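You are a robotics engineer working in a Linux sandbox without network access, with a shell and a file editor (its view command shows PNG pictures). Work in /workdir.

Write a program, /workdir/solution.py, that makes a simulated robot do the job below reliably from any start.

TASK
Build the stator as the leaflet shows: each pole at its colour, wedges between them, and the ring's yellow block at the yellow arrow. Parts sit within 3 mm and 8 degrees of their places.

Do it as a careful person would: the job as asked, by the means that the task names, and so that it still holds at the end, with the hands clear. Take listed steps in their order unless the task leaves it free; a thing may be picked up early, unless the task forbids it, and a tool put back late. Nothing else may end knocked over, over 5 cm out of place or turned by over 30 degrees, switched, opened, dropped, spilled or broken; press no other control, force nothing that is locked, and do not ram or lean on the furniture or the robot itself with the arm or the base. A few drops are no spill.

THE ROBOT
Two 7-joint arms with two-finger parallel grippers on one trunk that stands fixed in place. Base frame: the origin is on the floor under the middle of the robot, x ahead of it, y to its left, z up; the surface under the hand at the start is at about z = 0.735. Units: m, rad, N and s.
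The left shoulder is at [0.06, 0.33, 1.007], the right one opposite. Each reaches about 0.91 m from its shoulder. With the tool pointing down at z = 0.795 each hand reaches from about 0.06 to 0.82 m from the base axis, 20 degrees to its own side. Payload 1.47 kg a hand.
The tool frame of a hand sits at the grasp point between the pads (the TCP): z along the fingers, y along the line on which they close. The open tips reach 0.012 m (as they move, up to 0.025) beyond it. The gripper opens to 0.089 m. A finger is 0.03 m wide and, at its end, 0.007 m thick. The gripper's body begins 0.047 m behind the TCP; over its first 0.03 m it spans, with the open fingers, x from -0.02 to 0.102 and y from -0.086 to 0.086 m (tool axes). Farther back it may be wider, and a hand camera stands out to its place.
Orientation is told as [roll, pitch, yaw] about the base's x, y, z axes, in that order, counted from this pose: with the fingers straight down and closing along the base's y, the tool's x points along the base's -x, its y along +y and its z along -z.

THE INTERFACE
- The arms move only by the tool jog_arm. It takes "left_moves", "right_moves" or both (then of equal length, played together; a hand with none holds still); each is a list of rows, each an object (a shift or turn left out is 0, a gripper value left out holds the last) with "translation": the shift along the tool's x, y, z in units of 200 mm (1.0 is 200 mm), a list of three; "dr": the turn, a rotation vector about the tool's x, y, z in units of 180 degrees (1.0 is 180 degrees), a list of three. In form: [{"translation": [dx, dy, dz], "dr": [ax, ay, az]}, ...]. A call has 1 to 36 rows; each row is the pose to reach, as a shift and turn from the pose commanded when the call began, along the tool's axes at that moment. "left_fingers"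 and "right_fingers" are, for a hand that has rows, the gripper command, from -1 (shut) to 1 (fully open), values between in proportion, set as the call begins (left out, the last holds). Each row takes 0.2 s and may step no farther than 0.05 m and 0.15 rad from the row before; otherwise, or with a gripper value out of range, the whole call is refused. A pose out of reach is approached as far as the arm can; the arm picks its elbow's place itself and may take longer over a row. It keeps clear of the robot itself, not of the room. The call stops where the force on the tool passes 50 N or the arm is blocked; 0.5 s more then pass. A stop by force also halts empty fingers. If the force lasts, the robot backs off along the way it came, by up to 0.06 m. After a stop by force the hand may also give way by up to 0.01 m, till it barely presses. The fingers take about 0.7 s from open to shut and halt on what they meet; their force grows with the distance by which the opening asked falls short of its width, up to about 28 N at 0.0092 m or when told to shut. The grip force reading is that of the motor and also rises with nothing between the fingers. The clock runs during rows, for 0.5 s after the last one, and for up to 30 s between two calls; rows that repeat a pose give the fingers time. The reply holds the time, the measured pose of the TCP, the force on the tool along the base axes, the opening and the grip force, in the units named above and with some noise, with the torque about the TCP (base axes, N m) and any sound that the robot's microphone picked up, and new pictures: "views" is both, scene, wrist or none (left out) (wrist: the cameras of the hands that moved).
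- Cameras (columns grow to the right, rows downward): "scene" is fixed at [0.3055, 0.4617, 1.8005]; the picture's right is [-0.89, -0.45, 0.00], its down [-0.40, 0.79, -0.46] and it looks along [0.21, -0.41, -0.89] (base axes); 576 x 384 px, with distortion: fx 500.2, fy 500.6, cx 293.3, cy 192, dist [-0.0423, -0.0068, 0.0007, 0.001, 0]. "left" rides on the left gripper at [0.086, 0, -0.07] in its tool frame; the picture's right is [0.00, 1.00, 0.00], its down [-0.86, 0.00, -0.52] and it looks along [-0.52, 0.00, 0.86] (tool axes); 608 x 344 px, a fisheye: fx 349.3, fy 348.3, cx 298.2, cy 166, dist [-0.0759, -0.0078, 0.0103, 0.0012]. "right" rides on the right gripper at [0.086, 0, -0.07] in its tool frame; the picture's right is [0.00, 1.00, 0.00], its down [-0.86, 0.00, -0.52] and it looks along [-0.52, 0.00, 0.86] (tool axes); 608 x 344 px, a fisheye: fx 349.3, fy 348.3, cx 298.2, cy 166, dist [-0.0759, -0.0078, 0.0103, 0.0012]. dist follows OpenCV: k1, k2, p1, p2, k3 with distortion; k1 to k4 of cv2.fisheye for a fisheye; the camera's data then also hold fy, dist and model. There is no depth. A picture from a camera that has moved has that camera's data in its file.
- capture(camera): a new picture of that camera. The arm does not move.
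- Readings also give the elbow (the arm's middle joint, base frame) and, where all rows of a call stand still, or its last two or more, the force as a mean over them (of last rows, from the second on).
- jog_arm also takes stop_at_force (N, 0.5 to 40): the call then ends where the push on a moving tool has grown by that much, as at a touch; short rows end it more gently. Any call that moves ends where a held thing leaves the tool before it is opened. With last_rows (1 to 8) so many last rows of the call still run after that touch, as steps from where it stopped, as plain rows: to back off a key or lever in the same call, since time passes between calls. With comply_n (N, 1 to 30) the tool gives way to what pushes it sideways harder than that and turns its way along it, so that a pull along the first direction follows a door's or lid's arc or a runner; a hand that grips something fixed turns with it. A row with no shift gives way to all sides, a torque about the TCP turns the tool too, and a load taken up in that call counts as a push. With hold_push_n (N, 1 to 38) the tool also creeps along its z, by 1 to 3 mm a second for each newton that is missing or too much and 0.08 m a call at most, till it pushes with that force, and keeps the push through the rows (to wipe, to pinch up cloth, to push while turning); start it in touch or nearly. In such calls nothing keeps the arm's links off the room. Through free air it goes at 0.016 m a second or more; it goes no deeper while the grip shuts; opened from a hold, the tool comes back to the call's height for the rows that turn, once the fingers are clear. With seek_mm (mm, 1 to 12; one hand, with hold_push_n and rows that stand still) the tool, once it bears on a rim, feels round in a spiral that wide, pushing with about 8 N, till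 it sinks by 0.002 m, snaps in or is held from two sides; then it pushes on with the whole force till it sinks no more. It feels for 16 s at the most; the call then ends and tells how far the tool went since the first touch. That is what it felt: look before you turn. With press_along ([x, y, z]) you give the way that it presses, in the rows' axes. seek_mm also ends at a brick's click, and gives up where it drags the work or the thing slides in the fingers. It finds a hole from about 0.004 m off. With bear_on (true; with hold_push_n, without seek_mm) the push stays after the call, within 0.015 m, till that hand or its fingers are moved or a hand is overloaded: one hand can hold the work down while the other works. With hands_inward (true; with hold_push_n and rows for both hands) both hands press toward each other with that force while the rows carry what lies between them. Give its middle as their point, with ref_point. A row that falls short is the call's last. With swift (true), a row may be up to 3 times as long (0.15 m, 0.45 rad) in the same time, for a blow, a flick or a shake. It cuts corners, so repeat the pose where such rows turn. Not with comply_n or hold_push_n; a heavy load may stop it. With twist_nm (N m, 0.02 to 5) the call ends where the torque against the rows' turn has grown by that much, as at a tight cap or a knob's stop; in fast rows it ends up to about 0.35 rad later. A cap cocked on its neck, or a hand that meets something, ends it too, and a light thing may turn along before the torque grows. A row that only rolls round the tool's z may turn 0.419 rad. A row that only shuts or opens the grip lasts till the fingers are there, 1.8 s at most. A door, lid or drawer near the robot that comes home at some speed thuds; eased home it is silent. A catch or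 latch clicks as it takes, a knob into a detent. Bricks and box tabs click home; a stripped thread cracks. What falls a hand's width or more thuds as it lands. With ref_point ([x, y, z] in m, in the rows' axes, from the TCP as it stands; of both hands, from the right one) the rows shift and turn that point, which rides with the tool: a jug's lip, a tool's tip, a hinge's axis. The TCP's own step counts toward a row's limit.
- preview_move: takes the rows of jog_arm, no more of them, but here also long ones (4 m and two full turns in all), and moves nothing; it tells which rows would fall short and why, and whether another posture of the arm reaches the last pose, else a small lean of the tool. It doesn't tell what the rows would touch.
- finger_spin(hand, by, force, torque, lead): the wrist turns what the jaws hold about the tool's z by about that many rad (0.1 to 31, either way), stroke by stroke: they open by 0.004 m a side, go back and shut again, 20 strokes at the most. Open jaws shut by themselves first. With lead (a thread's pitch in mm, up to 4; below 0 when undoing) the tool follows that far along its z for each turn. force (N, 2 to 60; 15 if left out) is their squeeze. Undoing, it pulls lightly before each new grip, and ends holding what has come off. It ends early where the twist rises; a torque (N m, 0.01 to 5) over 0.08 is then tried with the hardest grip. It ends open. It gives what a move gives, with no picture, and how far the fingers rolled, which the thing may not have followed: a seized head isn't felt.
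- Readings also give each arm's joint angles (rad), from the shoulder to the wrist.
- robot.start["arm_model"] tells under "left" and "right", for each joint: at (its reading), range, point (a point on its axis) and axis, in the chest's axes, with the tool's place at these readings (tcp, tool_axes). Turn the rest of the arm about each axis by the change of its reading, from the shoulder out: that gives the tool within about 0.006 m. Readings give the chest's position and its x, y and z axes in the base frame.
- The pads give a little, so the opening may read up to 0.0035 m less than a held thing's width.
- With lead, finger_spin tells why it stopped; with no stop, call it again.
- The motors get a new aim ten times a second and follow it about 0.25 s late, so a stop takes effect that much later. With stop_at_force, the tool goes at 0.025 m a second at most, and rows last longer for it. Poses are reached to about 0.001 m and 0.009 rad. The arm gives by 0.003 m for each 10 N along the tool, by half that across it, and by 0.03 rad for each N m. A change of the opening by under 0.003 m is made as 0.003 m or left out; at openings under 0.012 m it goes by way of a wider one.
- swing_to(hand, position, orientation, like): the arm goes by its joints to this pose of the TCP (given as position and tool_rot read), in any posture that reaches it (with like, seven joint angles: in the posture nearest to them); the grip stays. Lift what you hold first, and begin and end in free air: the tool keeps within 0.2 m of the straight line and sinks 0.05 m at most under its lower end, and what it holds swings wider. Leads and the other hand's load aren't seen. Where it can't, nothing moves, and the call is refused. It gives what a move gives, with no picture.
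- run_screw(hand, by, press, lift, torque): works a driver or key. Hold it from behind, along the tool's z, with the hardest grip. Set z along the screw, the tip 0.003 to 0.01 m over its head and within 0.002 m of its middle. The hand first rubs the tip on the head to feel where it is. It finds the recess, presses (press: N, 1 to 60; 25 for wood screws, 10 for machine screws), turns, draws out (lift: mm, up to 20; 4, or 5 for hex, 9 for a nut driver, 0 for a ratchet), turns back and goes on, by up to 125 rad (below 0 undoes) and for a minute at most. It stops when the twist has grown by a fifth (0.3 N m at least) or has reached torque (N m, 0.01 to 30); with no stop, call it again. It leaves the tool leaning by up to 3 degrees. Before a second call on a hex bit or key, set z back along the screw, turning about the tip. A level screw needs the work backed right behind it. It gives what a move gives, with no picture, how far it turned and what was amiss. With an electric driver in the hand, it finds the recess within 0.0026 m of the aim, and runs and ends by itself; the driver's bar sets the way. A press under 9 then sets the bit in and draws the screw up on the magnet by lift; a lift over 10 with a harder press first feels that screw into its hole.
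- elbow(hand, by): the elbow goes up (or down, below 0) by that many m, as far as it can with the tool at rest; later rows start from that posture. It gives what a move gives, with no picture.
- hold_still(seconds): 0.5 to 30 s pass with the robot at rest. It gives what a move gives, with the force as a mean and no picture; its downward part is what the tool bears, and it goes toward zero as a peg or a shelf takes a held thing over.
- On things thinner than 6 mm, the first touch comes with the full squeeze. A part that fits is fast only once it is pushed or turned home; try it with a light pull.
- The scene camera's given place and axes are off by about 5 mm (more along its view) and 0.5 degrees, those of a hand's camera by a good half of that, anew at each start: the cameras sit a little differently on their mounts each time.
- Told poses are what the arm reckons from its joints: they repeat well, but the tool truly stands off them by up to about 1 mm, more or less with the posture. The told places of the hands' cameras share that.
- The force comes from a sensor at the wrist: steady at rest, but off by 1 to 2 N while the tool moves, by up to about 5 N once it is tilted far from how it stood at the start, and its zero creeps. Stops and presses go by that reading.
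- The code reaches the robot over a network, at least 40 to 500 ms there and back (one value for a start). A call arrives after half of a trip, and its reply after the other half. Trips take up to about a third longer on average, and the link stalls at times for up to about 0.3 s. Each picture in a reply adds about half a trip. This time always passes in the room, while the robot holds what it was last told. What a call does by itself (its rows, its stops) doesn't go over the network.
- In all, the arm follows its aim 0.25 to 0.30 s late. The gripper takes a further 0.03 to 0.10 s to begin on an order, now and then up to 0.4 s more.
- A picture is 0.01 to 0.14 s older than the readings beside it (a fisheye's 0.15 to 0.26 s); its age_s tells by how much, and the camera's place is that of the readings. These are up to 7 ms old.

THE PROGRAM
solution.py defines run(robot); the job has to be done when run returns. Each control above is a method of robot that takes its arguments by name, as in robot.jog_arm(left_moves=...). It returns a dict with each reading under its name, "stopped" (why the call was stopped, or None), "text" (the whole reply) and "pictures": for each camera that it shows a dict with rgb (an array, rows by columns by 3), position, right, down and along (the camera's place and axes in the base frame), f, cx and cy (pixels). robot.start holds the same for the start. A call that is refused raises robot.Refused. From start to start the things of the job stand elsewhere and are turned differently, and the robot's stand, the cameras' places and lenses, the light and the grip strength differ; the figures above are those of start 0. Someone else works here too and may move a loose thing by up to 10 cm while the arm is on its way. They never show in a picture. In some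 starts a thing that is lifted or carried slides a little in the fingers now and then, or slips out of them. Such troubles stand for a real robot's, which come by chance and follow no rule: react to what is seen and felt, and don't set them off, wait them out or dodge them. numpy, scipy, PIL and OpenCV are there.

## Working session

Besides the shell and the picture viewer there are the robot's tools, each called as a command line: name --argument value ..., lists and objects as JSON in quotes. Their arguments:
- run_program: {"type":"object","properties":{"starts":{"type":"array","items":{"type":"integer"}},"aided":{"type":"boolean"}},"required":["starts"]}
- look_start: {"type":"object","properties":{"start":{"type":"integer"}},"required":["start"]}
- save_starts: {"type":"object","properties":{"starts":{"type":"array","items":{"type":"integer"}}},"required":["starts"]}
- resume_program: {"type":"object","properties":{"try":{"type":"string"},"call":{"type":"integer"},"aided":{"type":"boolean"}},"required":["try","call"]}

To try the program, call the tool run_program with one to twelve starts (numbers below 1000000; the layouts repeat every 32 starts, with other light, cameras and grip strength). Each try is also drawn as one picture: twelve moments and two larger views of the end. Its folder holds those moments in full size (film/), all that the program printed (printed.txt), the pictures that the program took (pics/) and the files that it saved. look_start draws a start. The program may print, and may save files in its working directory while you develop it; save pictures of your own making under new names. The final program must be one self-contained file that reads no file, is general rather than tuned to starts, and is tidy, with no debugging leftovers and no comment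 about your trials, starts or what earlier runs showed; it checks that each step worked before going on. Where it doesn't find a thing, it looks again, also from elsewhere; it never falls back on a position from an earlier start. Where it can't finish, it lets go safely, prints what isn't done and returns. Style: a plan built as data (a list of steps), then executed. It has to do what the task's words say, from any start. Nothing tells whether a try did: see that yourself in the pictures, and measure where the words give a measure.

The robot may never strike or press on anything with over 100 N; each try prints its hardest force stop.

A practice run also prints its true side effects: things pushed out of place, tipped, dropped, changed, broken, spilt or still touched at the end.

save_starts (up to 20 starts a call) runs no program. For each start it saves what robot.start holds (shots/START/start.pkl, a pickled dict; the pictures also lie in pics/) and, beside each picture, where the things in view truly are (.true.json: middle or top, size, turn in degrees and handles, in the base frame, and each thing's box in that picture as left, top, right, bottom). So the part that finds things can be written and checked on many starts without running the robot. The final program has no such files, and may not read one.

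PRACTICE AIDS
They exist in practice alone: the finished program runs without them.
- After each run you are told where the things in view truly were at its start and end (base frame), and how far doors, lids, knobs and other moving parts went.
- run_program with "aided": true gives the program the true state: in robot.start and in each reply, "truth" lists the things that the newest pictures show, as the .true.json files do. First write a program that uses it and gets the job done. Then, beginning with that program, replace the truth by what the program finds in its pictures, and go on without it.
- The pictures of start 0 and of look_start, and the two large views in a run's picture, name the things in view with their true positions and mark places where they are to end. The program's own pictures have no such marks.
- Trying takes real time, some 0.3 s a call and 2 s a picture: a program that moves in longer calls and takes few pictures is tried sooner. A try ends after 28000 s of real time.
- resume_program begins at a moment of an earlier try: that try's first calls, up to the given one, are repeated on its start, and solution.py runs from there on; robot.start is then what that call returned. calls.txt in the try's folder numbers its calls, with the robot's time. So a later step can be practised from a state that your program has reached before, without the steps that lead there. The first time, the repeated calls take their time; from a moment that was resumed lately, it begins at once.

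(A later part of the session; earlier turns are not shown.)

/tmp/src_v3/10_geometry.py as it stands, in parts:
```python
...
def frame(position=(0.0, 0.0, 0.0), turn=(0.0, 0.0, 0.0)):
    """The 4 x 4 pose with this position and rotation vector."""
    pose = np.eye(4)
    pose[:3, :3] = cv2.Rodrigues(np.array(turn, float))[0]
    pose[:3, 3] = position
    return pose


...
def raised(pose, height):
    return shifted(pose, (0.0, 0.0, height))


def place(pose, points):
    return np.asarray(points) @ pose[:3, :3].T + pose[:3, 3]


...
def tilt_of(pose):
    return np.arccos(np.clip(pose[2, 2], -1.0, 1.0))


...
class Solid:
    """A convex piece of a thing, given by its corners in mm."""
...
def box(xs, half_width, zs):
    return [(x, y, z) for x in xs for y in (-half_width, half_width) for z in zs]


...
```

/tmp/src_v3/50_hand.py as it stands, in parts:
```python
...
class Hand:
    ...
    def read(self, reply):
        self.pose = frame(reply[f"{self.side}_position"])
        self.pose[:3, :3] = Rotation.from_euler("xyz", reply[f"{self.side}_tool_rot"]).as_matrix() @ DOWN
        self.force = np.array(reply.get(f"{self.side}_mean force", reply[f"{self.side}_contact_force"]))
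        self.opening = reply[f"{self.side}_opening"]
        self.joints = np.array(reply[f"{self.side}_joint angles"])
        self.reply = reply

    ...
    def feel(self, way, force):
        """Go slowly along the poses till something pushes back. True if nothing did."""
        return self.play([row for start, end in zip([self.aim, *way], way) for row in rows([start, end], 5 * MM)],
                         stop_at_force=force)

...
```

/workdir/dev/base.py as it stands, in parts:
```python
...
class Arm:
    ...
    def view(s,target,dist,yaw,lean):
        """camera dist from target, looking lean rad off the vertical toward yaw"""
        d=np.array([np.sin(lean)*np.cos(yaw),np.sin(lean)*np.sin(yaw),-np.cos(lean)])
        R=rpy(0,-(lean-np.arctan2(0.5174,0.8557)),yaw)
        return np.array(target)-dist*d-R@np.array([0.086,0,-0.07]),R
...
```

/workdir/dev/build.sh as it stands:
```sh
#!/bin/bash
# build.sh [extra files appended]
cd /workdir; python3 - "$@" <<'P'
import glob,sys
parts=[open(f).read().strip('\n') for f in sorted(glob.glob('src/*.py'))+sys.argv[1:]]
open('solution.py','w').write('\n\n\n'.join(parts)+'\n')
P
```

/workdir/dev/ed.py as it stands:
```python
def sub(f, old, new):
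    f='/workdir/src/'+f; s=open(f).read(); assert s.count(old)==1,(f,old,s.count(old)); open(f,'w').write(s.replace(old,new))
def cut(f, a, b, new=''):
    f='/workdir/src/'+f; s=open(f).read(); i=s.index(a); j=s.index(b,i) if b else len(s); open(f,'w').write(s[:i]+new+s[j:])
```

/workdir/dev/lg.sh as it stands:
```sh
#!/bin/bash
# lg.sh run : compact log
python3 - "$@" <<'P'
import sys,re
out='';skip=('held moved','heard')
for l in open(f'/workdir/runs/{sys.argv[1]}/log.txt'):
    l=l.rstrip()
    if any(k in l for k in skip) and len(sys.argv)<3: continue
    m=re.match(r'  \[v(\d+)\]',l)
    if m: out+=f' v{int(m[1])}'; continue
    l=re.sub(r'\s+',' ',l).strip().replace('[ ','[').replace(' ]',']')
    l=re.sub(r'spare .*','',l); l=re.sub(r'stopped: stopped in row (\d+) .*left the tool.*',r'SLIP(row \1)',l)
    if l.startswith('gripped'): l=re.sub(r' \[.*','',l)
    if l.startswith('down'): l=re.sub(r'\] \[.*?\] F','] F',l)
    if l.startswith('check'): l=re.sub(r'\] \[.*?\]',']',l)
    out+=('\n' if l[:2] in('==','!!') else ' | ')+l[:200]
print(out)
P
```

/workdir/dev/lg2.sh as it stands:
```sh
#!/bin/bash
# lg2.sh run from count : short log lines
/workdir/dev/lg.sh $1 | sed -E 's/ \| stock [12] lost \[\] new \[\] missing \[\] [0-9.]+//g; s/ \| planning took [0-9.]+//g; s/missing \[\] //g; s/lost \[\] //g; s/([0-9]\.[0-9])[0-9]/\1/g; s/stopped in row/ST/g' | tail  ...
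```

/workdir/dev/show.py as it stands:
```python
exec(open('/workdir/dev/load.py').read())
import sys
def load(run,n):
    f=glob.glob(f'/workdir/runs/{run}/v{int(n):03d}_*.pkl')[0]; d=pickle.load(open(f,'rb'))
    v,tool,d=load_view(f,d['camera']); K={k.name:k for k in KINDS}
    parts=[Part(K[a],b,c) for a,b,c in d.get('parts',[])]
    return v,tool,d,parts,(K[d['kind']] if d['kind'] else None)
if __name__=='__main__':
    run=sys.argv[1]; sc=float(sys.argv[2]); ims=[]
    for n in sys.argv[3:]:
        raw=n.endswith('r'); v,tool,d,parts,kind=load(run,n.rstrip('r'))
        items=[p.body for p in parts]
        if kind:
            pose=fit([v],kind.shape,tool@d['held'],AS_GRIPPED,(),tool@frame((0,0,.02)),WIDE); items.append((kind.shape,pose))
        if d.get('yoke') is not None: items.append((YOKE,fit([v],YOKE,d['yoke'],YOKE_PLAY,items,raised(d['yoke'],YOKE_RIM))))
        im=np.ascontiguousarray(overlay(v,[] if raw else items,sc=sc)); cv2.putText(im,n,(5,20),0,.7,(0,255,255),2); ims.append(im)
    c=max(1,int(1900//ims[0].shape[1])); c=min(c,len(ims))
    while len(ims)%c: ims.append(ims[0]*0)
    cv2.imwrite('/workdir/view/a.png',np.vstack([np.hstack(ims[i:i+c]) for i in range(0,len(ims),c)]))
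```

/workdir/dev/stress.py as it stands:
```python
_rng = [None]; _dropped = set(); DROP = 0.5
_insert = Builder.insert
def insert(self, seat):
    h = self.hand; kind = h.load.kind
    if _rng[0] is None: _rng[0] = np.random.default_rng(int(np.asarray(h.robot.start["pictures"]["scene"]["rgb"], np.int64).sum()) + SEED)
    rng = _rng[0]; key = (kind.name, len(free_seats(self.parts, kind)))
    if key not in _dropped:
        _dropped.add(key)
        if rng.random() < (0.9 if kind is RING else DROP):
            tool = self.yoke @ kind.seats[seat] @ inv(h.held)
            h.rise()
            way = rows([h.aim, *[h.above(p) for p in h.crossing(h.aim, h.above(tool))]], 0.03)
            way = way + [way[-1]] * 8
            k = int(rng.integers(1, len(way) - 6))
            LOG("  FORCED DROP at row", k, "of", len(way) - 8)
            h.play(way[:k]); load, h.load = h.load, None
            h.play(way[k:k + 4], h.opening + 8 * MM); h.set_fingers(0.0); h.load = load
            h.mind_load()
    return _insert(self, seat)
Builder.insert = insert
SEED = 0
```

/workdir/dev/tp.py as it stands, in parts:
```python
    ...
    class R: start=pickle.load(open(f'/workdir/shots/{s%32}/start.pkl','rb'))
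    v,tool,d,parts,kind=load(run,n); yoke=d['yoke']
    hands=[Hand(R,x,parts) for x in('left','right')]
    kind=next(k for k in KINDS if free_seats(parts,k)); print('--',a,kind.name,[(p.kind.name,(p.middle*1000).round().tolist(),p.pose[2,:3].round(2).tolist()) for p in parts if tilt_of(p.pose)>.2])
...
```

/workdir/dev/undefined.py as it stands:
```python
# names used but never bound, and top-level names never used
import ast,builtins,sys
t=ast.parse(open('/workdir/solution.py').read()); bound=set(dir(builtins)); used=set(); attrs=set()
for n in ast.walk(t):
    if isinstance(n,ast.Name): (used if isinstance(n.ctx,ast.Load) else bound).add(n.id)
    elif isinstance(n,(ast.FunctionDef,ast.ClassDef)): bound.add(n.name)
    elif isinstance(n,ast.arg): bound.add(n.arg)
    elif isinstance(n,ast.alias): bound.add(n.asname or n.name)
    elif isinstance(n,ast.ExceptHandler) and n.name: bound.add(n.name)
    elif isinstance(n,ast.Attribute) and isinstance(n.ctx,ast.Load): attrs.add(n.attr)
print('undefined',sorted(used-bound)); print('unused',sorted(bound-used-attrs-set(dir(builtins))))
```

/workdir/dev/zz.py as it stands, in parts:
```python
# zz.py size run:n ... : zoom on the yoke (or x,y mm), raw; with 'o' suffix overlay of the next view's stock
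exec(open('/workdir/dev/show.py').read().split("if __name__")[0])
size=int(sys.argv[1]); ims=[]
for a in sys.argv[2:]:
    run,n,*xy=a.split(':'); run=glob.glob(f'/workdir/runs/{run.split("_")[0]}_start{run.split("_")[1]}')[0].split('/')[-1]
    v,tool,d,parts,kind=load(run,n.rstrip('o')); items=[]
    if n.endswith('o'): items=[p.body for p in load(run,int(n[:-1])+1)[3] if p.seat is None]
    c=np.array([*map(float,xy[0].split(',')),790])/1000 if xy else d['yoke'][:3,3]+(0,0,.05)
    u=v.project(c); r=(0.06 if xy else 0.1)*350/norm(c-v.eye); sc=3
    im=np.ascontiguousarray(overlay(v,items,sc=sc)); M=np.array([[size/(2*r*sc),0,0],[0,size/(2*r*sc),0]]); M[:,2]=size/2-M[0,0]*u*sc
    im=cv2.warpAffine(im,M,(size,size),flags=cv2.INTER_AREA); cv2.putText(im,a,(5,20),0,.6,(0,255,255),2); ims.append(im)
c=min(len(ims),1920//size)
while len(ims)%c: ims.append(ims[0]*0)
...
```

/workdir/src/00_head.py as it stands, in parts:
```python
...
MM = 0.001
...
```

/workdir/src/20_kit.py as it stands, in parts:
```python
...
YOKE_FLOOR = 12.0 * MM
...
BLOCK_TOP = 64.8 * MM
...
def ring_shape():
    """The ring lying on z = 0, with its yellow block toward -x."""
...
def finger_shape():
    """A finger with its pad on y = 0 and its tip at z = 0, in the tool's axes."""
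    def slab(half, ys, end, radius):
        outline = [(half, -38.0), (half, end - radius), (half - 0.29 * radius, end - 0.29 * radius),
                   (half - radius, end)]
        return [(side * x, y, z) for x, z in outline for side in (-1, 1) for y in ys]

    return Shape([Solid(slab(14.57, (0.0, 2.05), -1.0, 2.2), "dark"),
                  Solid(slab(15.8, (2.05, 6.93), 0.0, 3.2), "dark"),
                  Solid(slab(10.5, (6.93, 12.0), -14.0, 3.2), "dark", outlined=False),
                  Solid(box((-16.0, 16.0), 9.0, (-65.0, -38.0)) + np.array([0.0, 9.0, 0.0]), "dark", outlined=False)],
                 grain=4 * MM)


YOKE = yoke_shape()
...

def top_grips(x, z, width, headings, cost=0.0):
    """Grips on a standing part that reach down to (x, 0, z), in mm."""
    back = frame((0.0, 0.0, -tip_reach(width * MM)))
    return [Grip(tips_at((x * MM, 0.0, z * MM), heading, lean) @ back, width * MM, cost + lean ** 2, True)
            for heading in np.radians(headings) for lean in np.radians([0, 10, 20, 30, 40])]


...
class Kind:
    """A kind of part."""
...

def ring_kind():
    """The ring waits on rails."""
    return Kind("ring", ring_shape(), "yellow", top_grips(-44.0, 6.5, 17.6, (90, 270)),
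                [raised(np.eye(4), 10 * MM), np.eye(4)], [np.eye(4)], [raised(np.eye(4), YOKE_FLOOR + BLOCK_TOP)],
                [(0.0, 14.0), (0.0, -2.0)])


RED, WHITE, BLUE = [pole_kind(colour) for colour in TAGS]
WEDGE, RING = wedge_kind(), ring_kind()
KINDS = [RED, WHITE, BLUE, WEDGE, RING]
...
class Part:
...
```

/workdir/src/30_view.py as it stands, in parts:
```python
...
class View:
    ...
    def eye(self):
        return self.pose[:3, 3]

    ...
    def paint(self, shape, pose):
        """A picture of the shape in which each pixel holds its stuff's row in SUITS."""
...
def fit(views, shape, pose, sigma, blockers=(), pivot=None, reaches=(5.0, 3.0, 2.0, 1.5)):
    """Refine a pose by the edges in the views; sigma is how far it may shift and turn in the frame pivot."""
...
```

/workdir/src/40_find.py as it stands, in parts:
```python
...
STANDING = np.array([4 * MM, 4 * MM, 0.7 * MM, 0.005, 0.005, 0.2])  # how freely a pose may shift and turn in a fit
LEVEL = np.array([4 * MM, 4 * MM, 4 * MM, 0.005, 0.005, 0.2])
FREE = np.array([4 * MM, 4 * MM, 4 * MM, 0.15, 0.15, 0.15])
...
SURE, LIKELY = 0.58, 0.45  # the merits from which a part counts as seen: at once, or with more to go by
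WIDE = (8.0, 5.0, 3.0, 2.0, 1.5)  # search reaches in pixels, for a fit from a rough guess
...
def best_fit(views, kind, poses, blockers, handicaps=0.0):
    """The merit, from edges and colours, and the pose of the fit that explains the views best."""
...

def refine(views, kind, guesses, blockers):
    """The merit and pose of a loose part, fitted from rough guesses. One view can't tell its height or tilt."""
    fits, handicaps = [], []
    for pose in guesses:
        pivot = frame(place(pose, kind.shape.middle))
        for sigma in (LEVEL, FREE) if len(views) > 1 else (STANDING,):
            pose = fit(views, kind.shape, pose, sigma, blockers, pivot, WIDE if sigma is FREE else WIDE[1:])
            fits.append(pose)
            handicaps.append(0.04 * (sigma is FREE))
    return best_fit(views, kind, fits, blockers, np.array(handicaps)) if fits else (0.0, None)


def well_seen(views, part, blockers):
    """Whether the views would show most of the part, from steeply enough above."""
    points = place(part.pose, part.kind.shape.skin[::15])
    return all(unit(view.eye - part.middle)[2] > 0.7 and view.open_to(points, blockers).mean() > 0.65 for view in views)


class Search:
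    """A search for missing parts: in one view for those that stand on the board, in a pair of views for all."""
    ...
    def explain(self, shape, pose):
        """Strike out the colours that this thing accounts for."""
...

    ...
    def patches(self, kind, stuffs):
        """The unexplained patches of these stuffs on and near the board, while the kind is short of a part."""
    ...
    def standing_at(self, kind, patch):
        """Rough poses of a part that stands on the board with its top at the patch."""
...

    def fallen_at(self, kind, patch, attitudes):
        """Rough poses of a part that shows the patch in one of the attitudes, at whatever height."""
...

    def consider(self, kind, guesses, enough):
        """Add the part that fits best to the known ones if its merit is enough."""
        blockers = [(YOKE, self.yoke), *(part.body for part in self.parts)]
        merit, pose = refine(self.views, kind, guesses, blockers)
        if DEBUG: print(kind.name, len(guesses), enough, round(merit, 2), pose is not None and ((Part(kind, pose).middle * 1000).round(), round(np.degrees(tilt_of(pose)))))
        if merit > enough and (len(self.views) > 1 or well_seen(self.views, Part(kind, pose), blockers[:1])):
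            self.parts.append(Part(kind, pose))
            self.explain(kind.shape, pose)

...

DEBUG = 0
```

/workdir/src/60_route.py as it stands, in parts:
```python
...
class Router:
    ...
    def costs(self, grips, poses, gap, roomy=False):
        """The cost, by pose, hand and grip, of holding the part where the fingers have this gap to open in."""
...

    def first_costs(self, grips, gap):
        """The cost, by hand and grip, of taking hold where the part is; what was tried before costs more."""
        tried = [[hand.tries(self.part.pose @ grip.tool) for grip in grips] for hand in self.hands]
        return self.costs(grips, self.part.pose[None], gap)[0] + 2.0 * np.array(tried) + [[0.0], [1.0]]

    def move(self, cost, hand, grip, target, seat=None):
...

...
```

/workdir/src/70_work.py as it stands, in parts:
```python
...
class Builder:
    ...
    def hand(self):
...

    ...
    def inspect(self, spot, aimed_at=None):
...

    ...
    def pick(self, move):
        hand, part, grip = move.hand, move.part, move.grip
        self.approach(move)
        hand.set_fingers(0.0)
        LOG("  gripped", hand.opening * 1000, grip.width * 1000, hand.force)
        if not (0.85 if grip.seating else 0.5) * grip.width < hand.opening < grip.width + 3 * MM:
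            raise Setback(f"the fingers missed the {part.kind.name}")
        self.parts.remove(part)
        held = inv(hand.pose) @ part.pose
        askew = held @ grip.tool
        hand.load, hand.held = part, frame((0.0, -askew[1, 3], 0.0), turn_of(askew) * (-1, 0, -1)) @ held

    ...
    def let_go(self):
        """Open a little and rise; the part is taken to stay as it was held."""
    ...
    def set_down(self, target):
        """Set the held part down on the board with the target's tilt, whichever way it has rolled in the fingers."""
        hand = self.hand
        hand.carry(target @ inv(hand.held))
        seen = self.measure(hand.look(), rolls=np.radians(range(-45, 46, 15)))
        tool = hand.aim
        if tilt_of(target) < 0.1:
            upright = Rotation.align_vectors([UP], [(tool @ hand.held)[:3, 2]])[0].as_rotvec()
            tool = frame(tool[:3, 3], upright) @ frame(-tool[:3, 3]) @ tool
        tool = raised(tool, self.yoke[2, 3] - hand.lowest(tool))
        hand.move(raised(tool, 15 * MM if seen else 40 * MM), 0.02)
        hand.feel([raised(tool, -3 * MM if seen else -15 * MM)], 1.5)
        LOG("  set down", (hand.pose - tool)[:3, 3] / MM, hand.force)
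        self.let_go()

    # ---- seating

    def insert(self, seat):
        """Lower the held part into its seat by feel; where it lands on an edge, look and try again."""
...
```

View /workdir/view/a.png

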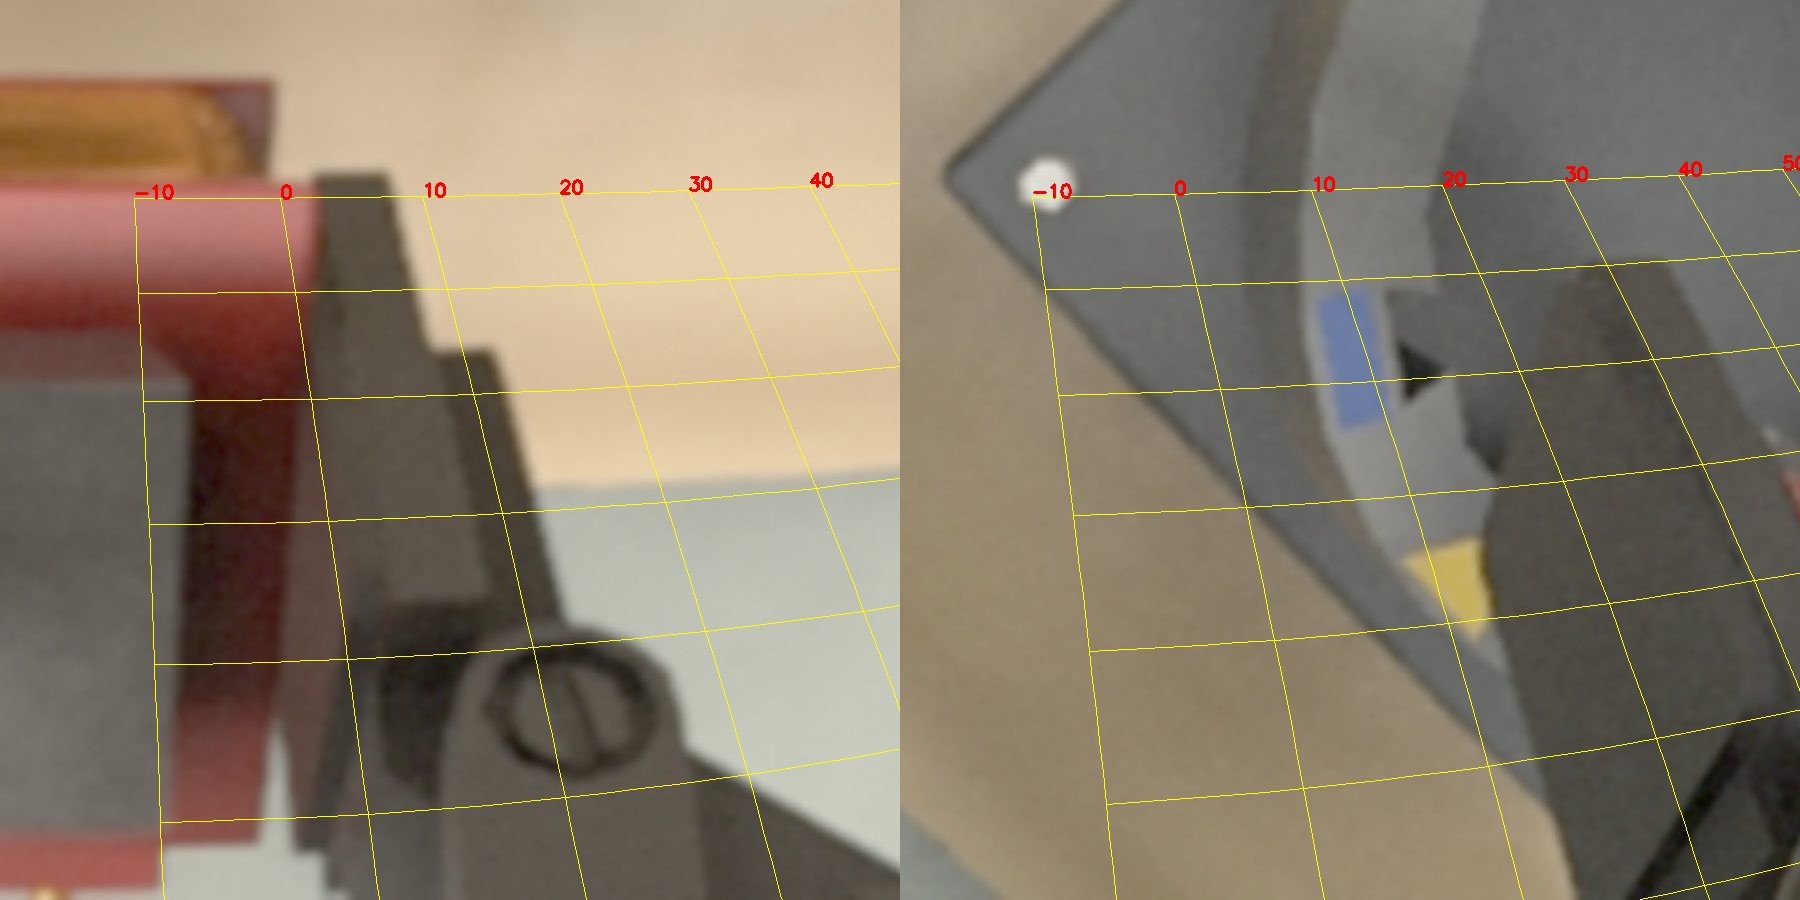

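```bash
cd /workdir; python3 - <<'P'
exec(open('/workdir/dev/ed.py').read())
sub('20_kit.py','''                  Solid(box((-16.0, 16.0), 9.0, (-65.0, -38.0)) + np.array([0.0, 9.0, 0.0]), "dark", outlined=False)],
                 grain=4 * MM)''','''                  Solid(list(product((-19.5, 19.5), (0.0, 19.0), (-65.0, -38.0))), "dark", outlined=False),
                  Solid([(x, y, z) for x in (-9.0, 9.0) for y, z in ((19.0, -47.0), (19.0, -65.0), (35.0, -65.0))],
                        "dark", outlined=False)], grain=4 * MM)''')
sub('60_route.py','''        return self.costs(grips, self.part.pose[None], gap)[0] + 2.0 * np.array(tried) + [[0.0], [1.0]]''',
'''        opened, shut = [self.costs(grips, self.part.pose[None], space)[0] for space in (gap, -2 * MM)]
        return np.maximum(opened, shut) + 2.0 * np.array(tried) + [[0.0], [1.0]]''')
sub('70_work.py','''        hand.move(raised(tool, 15 * MM if seen else 40 * MM), 0.02)
''','''        hand.feel([raised(tool, 10 * MM)], 4.0)
''')
P
dev/lg2.sh 015_start8 1 100 400 | grep -n -A3 -B3 -E "doesn't go in|missed the wedge|out of reach" | cut -c1-420;  dev/lg2.sh 015_start11 1 100 500 | grep -A1 -B1 'ring slipped'
```

```text
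46-== wedge left 2 0.1 lean 0.1 [536.6 214. 779.9] tilt 0.1 gripcost 0.0 gap 6.0 -> [577.4 43. 775.4] 0 | gripped 16.0 15.6 | FORCED DROP at row 9 of 9
47-!! seat wedge 4: the wedge slipped out of the fingers [576.9 43.2 920.1] 1149.0 v107 v108 | stock 2 new [('wedge', [579, 38, 792], 10)] 3.9 v109 | sight 0.5
48-== wedge left 4 6.9 lean 31.4 [580.2 38.9 792.2] tilt 9.9 gripcost 3.2 gap 6.0 -> [577.4 -42.4 775.3] 0 | gripped 16.3 15.6 v110 | in hand 0.4 | down [-0.8 1. 44.2] F [0.4 0.9 -0.2] True  v111 | in hand 0.3 | down [-0. 0.2 44.4] F [0.2 1. 0.2] True  v112 | in hand 0.5 | down [0.6 0.5 53.9] F [0.5 0.6 0.1] True  v113 | in hand 0.5 | down [0.9 -0.5 53.9] F [0.3 0.4 0.3] True  v114 | in hand 0.4 | do
49:!! seat wedge 4: the wedge doesn't go in [570.8 -37. 913.3] 1219.8 v116 v117 | weak 0.0 | stock 2 lost ['wedge'] new [('wedge', [579, 44, 790], 3)] 0.6 v118 | check [-0.2 0.2 -0.7] 0.6 v119 v120 | sight 0.8
50-== wedge left None 9.0 lean 29.2 [468.5 -108.2 756.8] tilt 88.9 gripcost 1.2 gap 6.0 -> [580. 212.8 747.4] 0 | gripped 18.1 22.9 v121 | in hand 0.7 | set down [0.3 -0.5 0.6] [0.6 -0.8 0.] v122 | sight 0.6
51-== wedge left 0 0.4 lean 20.1 [579. 212.9 780.5] tilt 0.1 gripcost 0.1 gap 6.0 -> [651.4 0.3 775.3] 0 | gripped 16.0 15.6 | FORCED DROP at row 20 of 24
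52-!! seat wedge 5: the wedge slipped out of the fingers [651.4 1.2 922.7] 1322.6 v123 v124 | stock 2 new [('wedge', [691, 125, 755], 90)] 1.8 v125 v126 | sight 0.8
--
56-!! seat wedge 6: the wedge slipped out of the fingers [545.8 -141. 870.8] 1443.0 v133 v134 | stock 2 new [('wedge', [519, -157, 755], 91)] 1.7 v135 v136 | sight 0.7
57-== wedge right None 17.0 lean 4.2 [519. -156.3 756.7] tilt 91.0 gripcost 1.0 gap 6.0 -> [536.1 -329.5 755.9] 90 | gripped 18.8 22.4 v137 | in hand 0.8 | set down [0.4 0.3 0.6] [-0.5 -0.2 0.4] v138 v139 | sight 0.5
58-== wedge right None 10.3 lean 50.0 [531.7 -296.1 753.1] tilt 89.0 gripcost 1.9 gap 6.0 -> [536.1 -297.2 747.3] 0 | gripped 19.6 15.9
59:!! seat wedge 6: the fingers missed the wedge [531.3 -306.9 778.7] 1521.3 v140 v141 v142 v143 | sight 0.6
60-== wedge right None 11.7 lean 50.0 [528.4 -295.7 745.7] tilt 88.9 gripcost 2.6 gap 6.0 -> [536.1 -297.2 747.3] 0 | gripped 19.6 15.6
61:!! seat wedge 6: the fingers missed the wedge [528.8 -297.2 779.] 1560.0 v144 v145 | weak 0.3 | stock 2 lost ['wedge'] new [('wedge', [529, -296, 755], 90)] 1.8 v146 v147 | sight 0.8
62-== wedge right None 9.0 lean 30.3 [528.8 -296.1 756.3] tilt 90.0 gripcost 1.2 gap 6.0 -> [536. 212.8 747.4] 0 | gripped 18.4 22.9 | SLIP(row 4)
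63-!! seat wedge 6: the wedge slipped out of the fingers [527.8 -287.4 862.7] 1602.2 v148 v149 | stock 2 new [('wedge', [548, -296, 756], 90)] 1.9 v150 v151 | sight 0.8
64-== wedge right None 10.3 lean 50.0 [548.1 -296.5 756.] tilt 90.0 gripcost 1.9 gap 6.0 -> [492.1 -254.7 747.3] 0 | gripped 18.8 23.0 v152 | in hand 0.8 | set down [-0.3 -0.6 0.1] [-2.8 1.4 -0.3] v153 | sight 0.6
--
68-== ring right 0 0.2 lean 0.0 [672.3 -215.6 766.2] tilt 0.0 gripcost 0.0 gap 6.0 -> [602.1 0.3 824.1] 0 | gripped 18.1 17.6 | FORCED DROP at row 7 of 8
69-!! seat ring 1: the ring slipped out of the fingers [557.7 0.1 875.7] 1729.3 v160 v161 | stock 2 new [('ring', [610, -26, 837], 4)] 10.6 v162 | sight 0.7
70-== ring right 0 0.2 lean 3.9 [609.6 -26.8 836.9] tilt 3.9 gripcost 0.0 gap 6.0 -> [602.1 0.3 824.1] 0 | gripped 18.1 17.6
71:!! seat ring 1: the right hand didn't get there (out of reach) [563.1 -8. 879.9] 1764.6 v163 v164 v165 | sight 0.7
72-== ring right 0 0.2 lean 4.2 [610.1 -15.8 839.7] tilt 4.2 gripcost 0.0 gap 6.0 -> [602.1 0.3 824.1] 0 | gripped 18.1 17.6 v166 | in hand 0.7 | down [-0.1 0.4 0.8] F [-1.5 -0.2 3.3] False  v167 | check [0.2 0.4 0.4] 0.7
== ring left 0 1.4 lean 40.1 [722.8 -114.5 766.5] tilt 0.1 gripcost 0.4 gap 6.0 -> [652.4 100.5 824.5] 0 | gripped 17.9 17.6 | FORCED DROP at row 6 of 8
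!! seat ring 1: the ring slipped out of the fingers [608. 108.1 878.6] 581.0 v57 v58 | stock 2 new [] missing ['ring'] 8.3 v59 | stock 1 new [] missing ['ring'] 0.3 v60 | stock 1 new [] missing ['ring'] 0.4 v61 v62 | stock 2 new [] missing ['ring'] 36.9 v63 v64 | stock 2 new [] missing ['ring'] 38.3 v65 v66 | stock 2 new [] missing ['ring'] 31.9 v67 v68 | stock 2 new [] missing ['ring'] 8.1 v69 v70 | stock 2 new [('ring', [610, 2, 789], 41)] 16.5
!! seat ring 1: no ring is to be seen and reached [453.2 -45.7 910.9] 742.1 v71 v72 | stock 2 new [] missing ['ring'] 20.2 v73 | stock 1 new [] missing ['ring'] 0.1 v74 | stock 1 new [] missing ['ring'] 0.4 v75 v76 | stock 2 new [] missing ['ring'] 29.4 v77 v78 | stock 2 new [] missing ['ring'] 30.4 v79 v80 | stock 2 new [] missing ['ring'] 30.1 v81 v82 | stock 2 new [] missing ['ring'] 6.5 v83 v84 | stock 2 new [('ring', [610, 3, 789], 41)] 14.5
```

```bash
cd /workdir; export OMP_NUM_THREADS=1; python3 dev/ts.py 015_11:57,58 015_11:61,62 015_11:69,70 | cut -c1-150; python3 dev/zz.py 480 015_11:57:610,10 015_11:61:610,10 015_11:69o:610,10 015_11:70o:610,10
```

```text
-- 015_11:57,58 base 80.0 missing ['ring']
ring 3 0.58 0.13 (array([621.,  23., 767.]), 0)
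   patch 734 [583. -20. 763.]
ring 4 0.58 0.08 (array([620.,  53., 782.]), 0)
   patch 734 [583. -20. 763.]
ring 12 0.45 0.15 (array([627.,  51., 781.]), 170)
t 7.2
-- 015_11:61,62 base 79.0 missing ['ring']
ring 5 0.58 0.21 (array([616.,  15., 767.]), 0)
ring 8 0.58 0.12 (array([625.,  17., 771.]), 0)
ring 8 0.58 0.14 (array([623.,  69., 769.]), 0)
ring 6 0.58 0.12 (array([621.,  20., 770.]), 0)
ring 2 0.58 0.07 (array([646.,  50., 765.]), 0)
   patch 1376 [584. -19. 765.]
ring 10 0.58 0.17 (array([616.,  13., 784.]), 0)
   patch 175 [618.  38. 815.]
ring 12 0.58 0.14 (array([660.,  66., 817.]), 0)
   patch 129 [651.  10. 805.]
ring 12 0.58 0.12 (array([676.,  70., 789.]), 0)
   patch 1376 [584. -19. 765.]
ring 12 0.45 0.35 (array([613.,   5., 786.]), 35)
   patch 175 [618.  38. 815.]
ring 12 0.45 0.09 (array([632.,  59., 830.]), 170)
t 33.9
-- 015_11:69,70 base 79.0 missing ['ring']
ring 5 0.58 0.21 (array([616.,  15., 767.]), 0)
ring 8 0.58 0.16 (array([680.,  72., 769.]), 0)
ring 0 0.58 0.0 False
ring 2 0.58 0.2 (array([640.,  81., 767.]), 0)
   patch 1441 [582. -18. 765.]
ring 6 0.58 0.23 (array([614.,  14., 774.]), 5)
   patch 112 [619.  38. 813.]
ring 12 0.58 0.08 (array([610.,  66., 834.]), 0)
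   patch 102 [578.  32. 796.]
ring 4 0.58 0.07 (array([613.,  71., 815.]), 0)
   patch 1441 [582. -18. 765.]
ring 12 0.45 0.74 (array([610.,   2., 789.]), 41)
t 19.8
```

View /workdir/view/a.png

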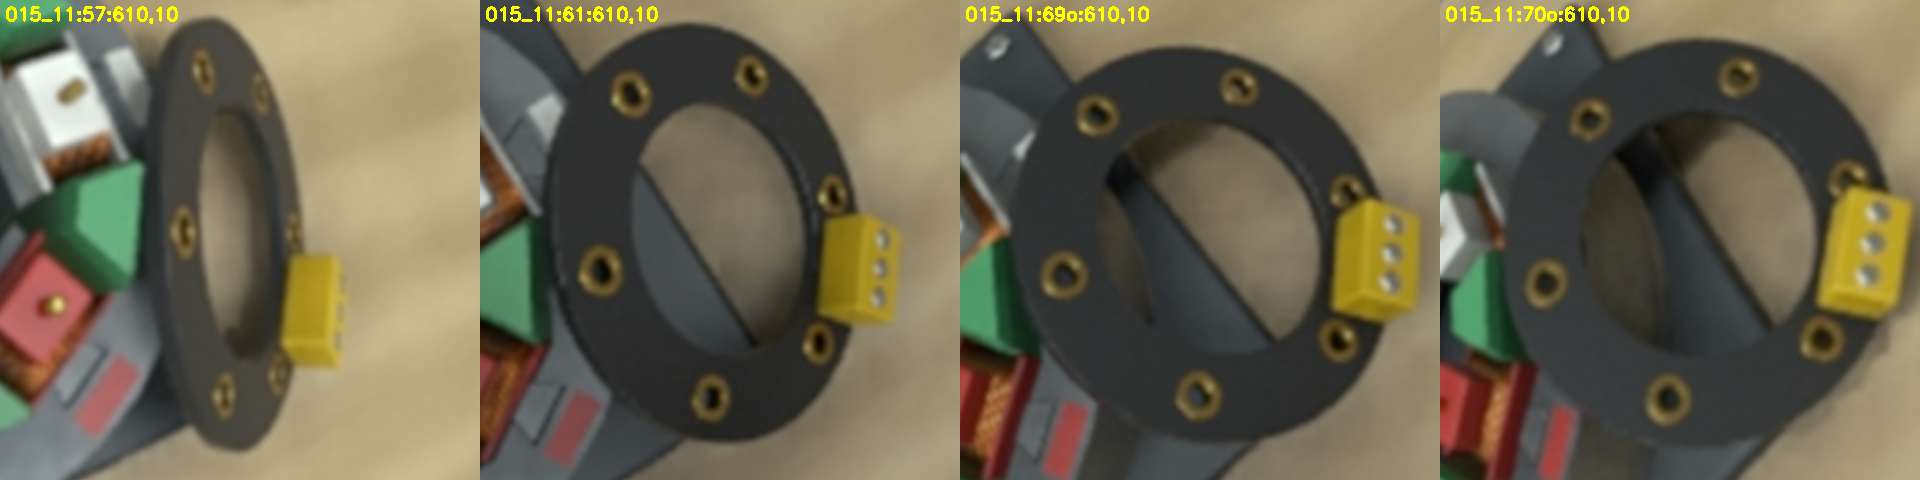

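```bash
cd /workdir; python3 - <<'P'
exec(open('/workdir/dev/ed.py').read())
sub('20_kit.py','def top_grips(x, z, width, headings, cost=0.0):','def top_grips(x, z, width, headings, cost=0.0, seating=True):')
sub('20_kit.py','cost + lean ** 2, True)','cost + lean ** 2, seating)')
cut('20_kit.py','def ring_kind','RED, WHITE, BLUE =','''def ring_kind():
    """The ring waits on rails. It is held by its block: for seating by the long sides, to leave the pins free."""
    grips = top_grips(-44.0, 6.5, 17.6, (90, 270)) + top_grips(-44.0, 8.0, 27.4, (0, 180), cost=1.0, seating=False)
    return Kind("ring", ring_shape(), "yellow", grips, [raised(np.eye(4), 10 * MM), np.eye(4)], [np.eye(4)],
                [raised(np.eye(4), YOKE_FLOOR + BLOCK_TOP)], [(0.0, 14.0), (0.0, -2.0)])


''')
cut('40_find.py','def refine(','def well_seen','''def jolted(shape, pose):
    """The pose, and the pose turned a little to and fro about each of the shape's axes."""
    arms = norm(np.cross((shape.corners - shape.middle)[:, None], np.eye(3)), axis=2).max(0)
    turns = np.diag(6 * MM / arms)
    return [pose @ frame(shape.middle, turn) @ frame(-shape.middle) for turn in (np.zeros(3), *turns, *-turns)]


def refine(views, kind, guesses, blockers, retries=2):
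    """The merit and pose of a loose part, fitted from rough guesses. One view can't tell its height or tilt."""
    fits, handicaps = [], []
    for pose in guesses:
        pivot = frame(place(pose, kind.shape.middle))
        for sigma in (LEVEL, FREE) if len(views) > 1 else (STANDING,):
            pose = fit(views, kind.shape, pose, sigma, blockers, pivot, WIDE if sigma is FREE else WIDE[1:])
            fits.append(pose)
            handicaps.append(0.04 * (sigma is FREE))
    merit, pose = best_fit(views, kind, fits, blockers, np.array(handicaps)) if fits else (0.0, None)
    if retries and len(views) > 1 and 0.2 < merit < SURE + 0.05:
        other = refine(views, kind, jolted(kind.shape, pose), blockers, retries - 1)
        return other if other[0] > merit + 0.04 else (merit, pose)
    return merit, pose


''')
cut('40_find.py','    def consider(','DEBUG = 0','''    def seated_at(self, kind, patch):
        """The poses in the yoke at which a part would show the patch."""
        poses = [self.yoke @ seat for seat in kind.seats]
        return [pose for pose in poses if np.mean(self.view.paint(kind.shape, pose)[patch[:, 1], patch[:, 0]] > 0) > 0.7]

    def consider(self, kind, patch, guesses, enough):
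        """Add the part that fits best to the known ones if its merit is enough."""
        blockers = [(YOKE, self.yoke), *(part.body for part in self.parts)]
        merit, pose = refine(self.views, kind, guesses + self.seated_at(kind, patch), blockers)
        if DEBUG: print(kind.name, len(guesses), enough, round(merit, 2), pose is not None and ((Part(kind, pose).middle * 1000).round(), round(np.degrees(tilt_of(pose)))))
        if merit > enough and (len(self.views) > 1 or well_seen(self.views, Part(kind, pose), blockers[:1])):
            self.parts.append(Part(kind, pose))
            self.explain(kind.shape, pose)

    def run(self):
        for kind in KINDS:
            for patch in self.patches(kind, [kind.colour]):
                self.consider(kind, patch, self.standing_at(kind, patch), SURE)
        if len(self.views) > 1:
            for kind in KINDS:
                for patch in islice(self.patches(kind, (kind.colour, "copper")), 3):
                    self.consider(kind, patch, self.fallen_at(kind, patch, kind.rests), SURE)
            for kind in KINDS:
                for patch in islice(self.patches(kind, (kind.colour, "copper")), 2):
                    self.consider(kind, patch, self.fallen_at(kind, patch, kind.tumbles), LIKELY)


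''')
sub('70_work.py','''        LOG("  set down", (hand.pose - tool)[:3, 3] / MM, hand.force)
        self.let_go()
''','''        LOG("  set down", (hand.pose - tool)[:3, 3] / MM, hand.force)
        part = self.let_go()
        if not part.upright:  # it may have rolled over
            self.parts.remove(part)
            self.inspect(part.middle)
''')
sub('70_work.py','''        if not (0.85 if grip.seating else 0.5) * grip.width < hand.opening < grip.width + 3 * MM:''',
'''        if not (0.85 if grip.seating else 0.5) * grip.width < hand.opening < grip.width + 3.5 * MM:''')
P
export OMP_NUM_THREADS=1; python3 dev/ts.py 015_11:57,58 015_11:61,62 015_11:63,64 015_8:107,108 015_8:138,139 015_14:70,71| cut -c1-150; python3 dev/tp.py 015_11:71
```

```text
-- 015_11:57,58 base 80.0 missing ['ring']
ring 3 0.58 0.13 (array([621.,  23., 767.]), 0)
   patch 734 [583. -20. 763.]
ring 4 0.58 0.08 (array([620.,  53., 782.]), 0)
   patch 734 [583. -20. 763.]
ring 12 0.45 0.15 (array([627.,  51., 781.]), 170)
t 10.1
-- 015_11:61,62 base 79.0 missing ['ring']
ring 5 0.58 0.21 (array([616.,  15., 767.]), 0)
ring 8 0.58 0.12 (array([625.,  17., 771.]), 0)
ring 8 0.58 0.14 (array([623.,  69., 769.]), 0)
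ring 6 0.58 0.12 (array([621.,  20., 770.]), 0)
ring 2 0.58 0.07 (array([646.,  50., 765.]), 0)
   patch 1376 [584. -19. 765.]
ring 10 0.58 0.17 (array([616.,  13., 784.]), 0)
   patch 175 [618.  38. 815.]
ring 12 0.58 0.14 (array([660.,  66., 817.]), 0)
   patch 129 [651.  10. 805.]
ring 12 0.58 0.12 (array([676.,  70., 789.]), 0)
   patch 1376 [584. -19. 765.]
ring 12 0.45 0.69 (array([610.,   3., 790.]), 41)
t 37.2
-- 015_11:63,64 base 80.0 missing ['ring']
ring 6 0.58 0.22 (array([615.,  15., 769.]), 0)
ring 8 0.58 0.15 (array([624.,  69., 769.]), 0)
ring 8 0.58 0.14 (array([627.,  19., 768.]), 0)
ring 6 0.58 0.09 (array([619.,  22., 768.]), 0)
ring 4 0.58 0.07 (array([646.,  51., 769.]), 0)
   patch 1421 [583. -19. 765.]
ring 10 0.58 0.16 (array([618.,  14., 782.]), 0)
   patch 137 [651.  10. 805.]
ring 10 0.58 0.07 (array([631.,  52., 827.]), 0)
   patch 113 [617.  37. 813.]
ring 12 0.58 0.11 (array([658.,  63., 821.]), 0)
   patch 1421 [583. -19. 765.]
ring 12 0.45 0.73 (array([610.,   3., 790.]), 42)
t 36.5
-- 015_8:107,108 base 80.0 missing ['wedge']
wedge 8 0.58 0.29 (array([485., -89., 786.]), 20)
wedge 8 0.58 0.32 (array([ 547., -124.,  779.]), 5)
wedge 8 0.58 0.74 (array([577.,  43., 792.]), 0)
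   patch 1360 [ 465. -109.  748.]
wedge 12 0.58 0.89 (array([ 468., -109.,  755.]), 91)
   patch 1291 [ 547. -151.  747.]
wedge 12 0.58 0.86 (array([ 546., -147.,  755.]), 91)
t 7.8
-- 015_8:138,139 base 79.0 missing ['wedge']
wedge 8 0.58 0.41 (array([ 536., -284.,  776.]), 9)
   patch 2384 [ 535. -296.  756.]
wedge 12 0.58 0.81 (array([ 538., -296.,  755.]), 89)
t 3.6
-- 015_14:70,71 base 80.0 missing ['blue pole']
blue pole 8 0.58 0.61 (array([606.,  13., 795.]), 33)
t 4.3
-- 015_11:71 ring []
NONE
```

View /workdir/view/a.png

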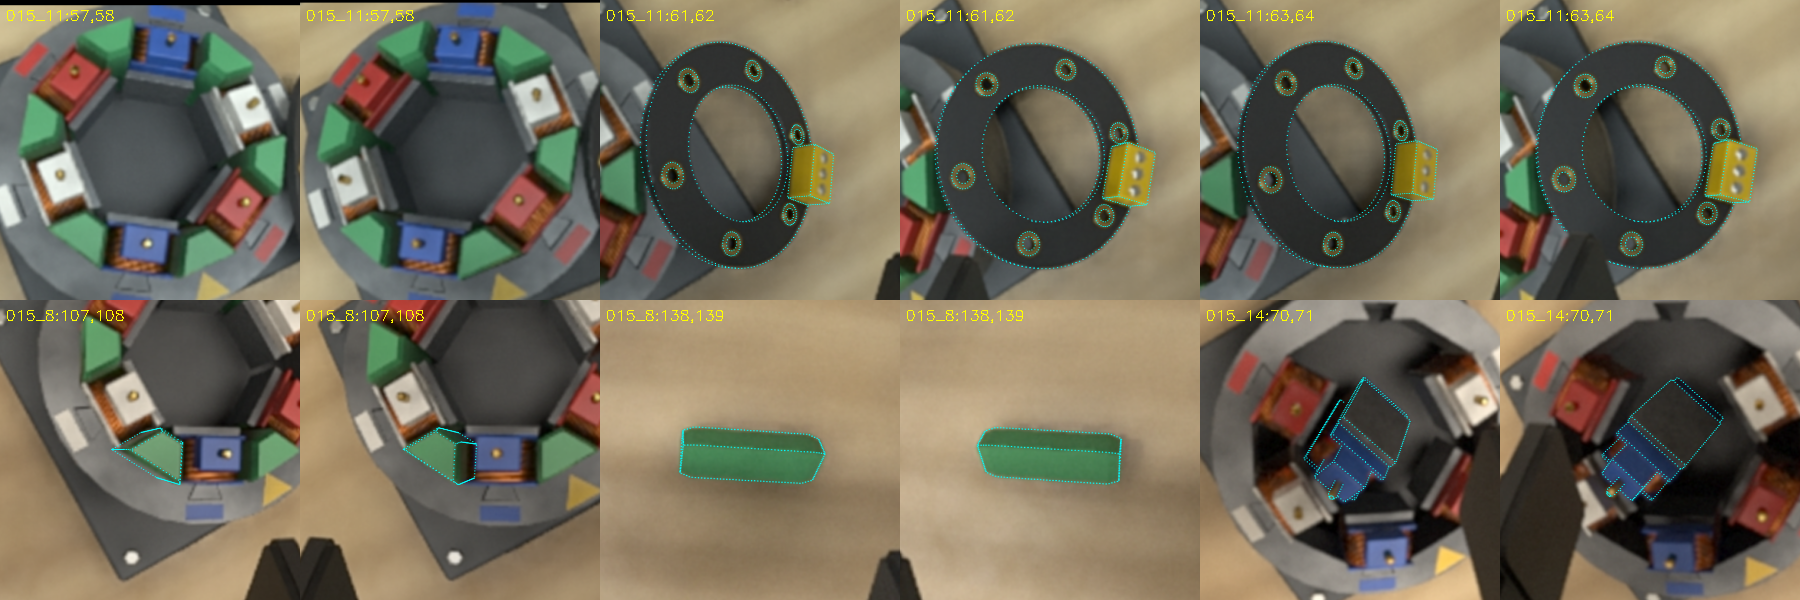

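```bash
cd /workdir; export OMP_NUM_THREADS=1; python3 - <<'P'
s=open('dev/tp.py').read()
s=s.replace("""v,tool,d,parts,kind=load(run,n); yoke=d['yoke']
""","""v,tool,d,parts,kind=load(run,n.split(',')[0]); yoke=d['yoke']
    if ',' in n: Search([load(run,k)[0] for k in n.split(',')],yoke,parts).run()
""")
open('dev/tp.py','w').write(s)
P
python3 dev/tp.py 015_11:61,62 015_14:73 015_14:104 015_8:57 015_8:38 014_4:34 014_6:58 014_11:35 | cut -c1-220; python3 dev/t5.py 6 16 23 29 30 18; dev/lg2.sh 015_start7 1 100 330 | grep -B2 -A2 'met some'
```

```text
-- 015_11:61,62 ring [('ring', [610.0, 3.0, 790.0], [0.62, 0.22, 0.75])]
ring left seat None cost 8.6 grip 1.0 w 27.4 gap 6.0 at [610.   3. 791.] z-row [0.62 0.22 0.75] lean 51 -> [542. 398. 748.] [0. 0. 1.] lean 10 0.5
-- 015_14:73 blue pole [('blue pole', [606.0, 13.0, 795.0], [-0.55, 0.01, 0.83])]
blue pole left seat None cost 19.9 grip 6.7 w 17.8 gap 3.5 at [606.  13. 795.] z-row [-0.55  0.01  0.83] lean 15 -> [533. 255. 747.] [0. 0. 1.] lean -18 1.8
-- 015_14:104 blue pole []
NONE
-- 015_8:57 blue pole [('blue pole', [610.0, 1.0, 776.0], [1.0, 0.0, 0.0])]
blue pole left seat None cost 28.4 grip 5.3 w 15.7 gap 2.0 at [610.   1. 776.] z-row [1. 0. 0.] lean 15 -> [536. 293. 764.] [1. 0. 0.] lean 15 1.9
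blue pole left seat None cost 8.8 grip 1.3 w 31.9 gap 6.0 at [536. 255. 764.] z-row [1. 0. 0.] lean -30 -> [536. 256. 747.] [0. 0. 1.] lean 60 2.2
-- 015_8:38 blue pole [('blue pole', [600.0, -4.0, 776.0], [1.0, -0.0, 0.0])]
blue pole left seat None cost 29.0 grip 7.0 w 35.5 gap 6.0 at [600.  -4. 776.] z-row [ 1. -0.  0.] lean 0 -> [687. 288. 764.] [1. 0. 0.] lean 0 1.7
blue pole left seat 0 cost 0.1 grip 0.0 w 18.0 gap 6.0 at [515. 240. 784.] z-row [-0. -0.  1.] lean 0 -> [560.  25. 759.] [ 0. -0.  1.] lean 0 2.3
blue pole left seat None cost 8.8 grip 1.3 w 31.9 gap 6.0 at [668. 255. 764.] z-row [1. 0. 0.] lean -30 -> [536. 256. 747.] [0. 0. 1.] lean 60 2.4
-- 014_4:34 white pole [('blue pole', [693.0, 169.0, 764.0], [1.0, 0.0, -0.0]), ('white pole', [662.0, -48.0, 777.0], [1.0, 0.0, -0.0])]
white pole right seat None cost 33.3 grip 7.1 w 35.5 gap 6.0 at [662. -48. 777.] z-row [ 1.  0. -0.] lean 15 -> [579. 121. 765.] [1. 0. 0.] lean 15 1.3
white pole right seat None cost 10.2 grip 1.3 w 31.9 gap 6.0 at [542. 121. 765.] z-row [1. 0. 0.] lean -30 -> [ 764. -388.  748.] [0. 0. 1.] lean 60 1.6
white pole right seat 1 cost 0.5 grip 0.1 w 18.0 gap 6.0 at [ 764. -389.  786.] z-row [0. 0. 1.] lean 20 -> [653. -98. 760.] [-0.  0.  1.] lean 20 0.1
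-- 014_6:58 blue pole [('blue pole', [702.0, -92.0, 773.0], [1.0, -0.04, 0.01])]
blue pole right seat None cost 31.9 grip 7.0 w 35.5 gap 6.0 at [702. -92. 777.] z-row [ 1.   -0.04  0.01] lean 0 -> [592.  33. 764.] [1. 0. 0.] lean 2 1.0
blue pole right seat 1 cost 1.2 grip 0.5 w 14.0 gap 6.0 at [592. 241. 785.] z-row [0. 0. 1.] lean 30 -> [ 744. -124.  759.] [-0. -0.  1.] lean 30 2.5
blue pole left seat None cost 10.0 grip 1.3 w 31.9 gap 6.0 at [592.  70. 764.] z-row [1. 0. 0.] lean -30 -> [592. 112. 747.] [0. 0. 1.] lean 60 2.0
-- 014_11:35 blue pole [('blue pole', [654.0, 100.0, 775.0], [1.0, -0.0, 0.0])]
blue pole left seat None cost 26.1 grip 5.3 w 15.7 gap 3.5 at [654. 100. 776.] z-row [ 1. -0.  0.] lean 15 -> [718. 276. 764.] [1. 0. 0.] lean 15 1.7
blue pole left seat 0 cost 0.1 grip 0.0 w 18.0 gap 6.0 at [566. 341. 785.] z-row [-0. -0.  1.] lean 0 -> [610. 125. 760.] [0. 0. 1.] lean 0 2.1
blue pole left seat None cost 8.9 grip 1.3 w 31.9 gap 6.0 at [718. 313. 764.] z-row [1. 0. 0.] lean -30 -> [542. 355. 748.] [0. 0. 1.] lean 60 2.2
6 [ 0.7 -0.1] r20 l40 l30 l20* r30 r40 r30 r0 r0 r20 r20 r30 r40(23) r0 6
16 [ 0.7  -0.05] l20 l40(22) l20 l30 l20 l0* l30 l30 r0 r20 r20 r20 r40(17) r10 25
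23 [ 0.65 -0.1 ] l20 r40 r30 l20 l10 l0* l30 l30 r0 r0 r0 r0 r20 r0 9
29 [ 0.7  -0.05] l30 l30 l20 l30 l20 l30 l30 r0 r20 r20 r20 r40(16) r10 23
30 [ 0.7  -0.05] l40 l40(22) l30 l10* l30 l20 l0* l30 l30 r0 r20 r20 r20 r40(16) r10 25
18 [ 0.7  -0.05] l30 l30 l40 l10* l30 l20 l30 l30 r0 r20 r20 r20 r40(16) r10 23
!! seat white pole 1: the white pole slipped out of the fingers [652.2 56.7 923.6] 225.6 v23 v24 | stock 2 new [] missing ['white pole'] 16.1 v25 | stock 1 new [] missing ['white pole'] 0.7 v26 | stock 1 new [] missing ['white pole'] 0.6 v27 v28 | stock 2 new [] missing ['white pole'] 25.9 v29 v30 | stock 2 new [('white pole', [
== white pole left None 25.5 lean 0.0 [641.7 108.7 775.8] tilt 90.0 gripcost 4.6 gap 3.5 -> [560.6 407.9 764.3] 90
!! seat white pole 1: the fingers met something on their way to the white pole [639.1 123.2 801.8] 319.6 v33 v34 v35 v36 | sight 0.6
== white pole left None 25.6 lean 0.0 [641.8 108.8 775.8] tilt 90.0 gripcost 4.6 gap 3.5 -> [560.6 407.9 764.3] 90
!! seat white pole 1: the fingers met something on their way to the white pole [639.5 123.5 801.6] 350.8 v37 v38 v39 v40 | sight 0.6
== white pole left None 26.9 lean 15.0 [641.9 108.8 775.8] tilt 90.0 gripcost 5.2 gap 3.5 -> [560.6 407.9 764.3] 90 | gripped 15.6 15.7 v41 | in hand 0.6 | set down [-0.1 0.3 -0.] [0.2 -0.2 -1.8] v42 | sight 0.7
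== white pole left 0 0.8 lean 30.2 [759.9 338.3 785.4] tilt 0.2 gripcost 0.2 gap 6.0 -> [652. 149.3 759.4] 0 | gripped 18.0 18.0 | SLIP(row 4)
```

```bash
cd /workdir; dev/build.sh dev/debug.py dev/stress.py; python3 dev/undefined.py
```

```text
undefined []
unused ['_']
```

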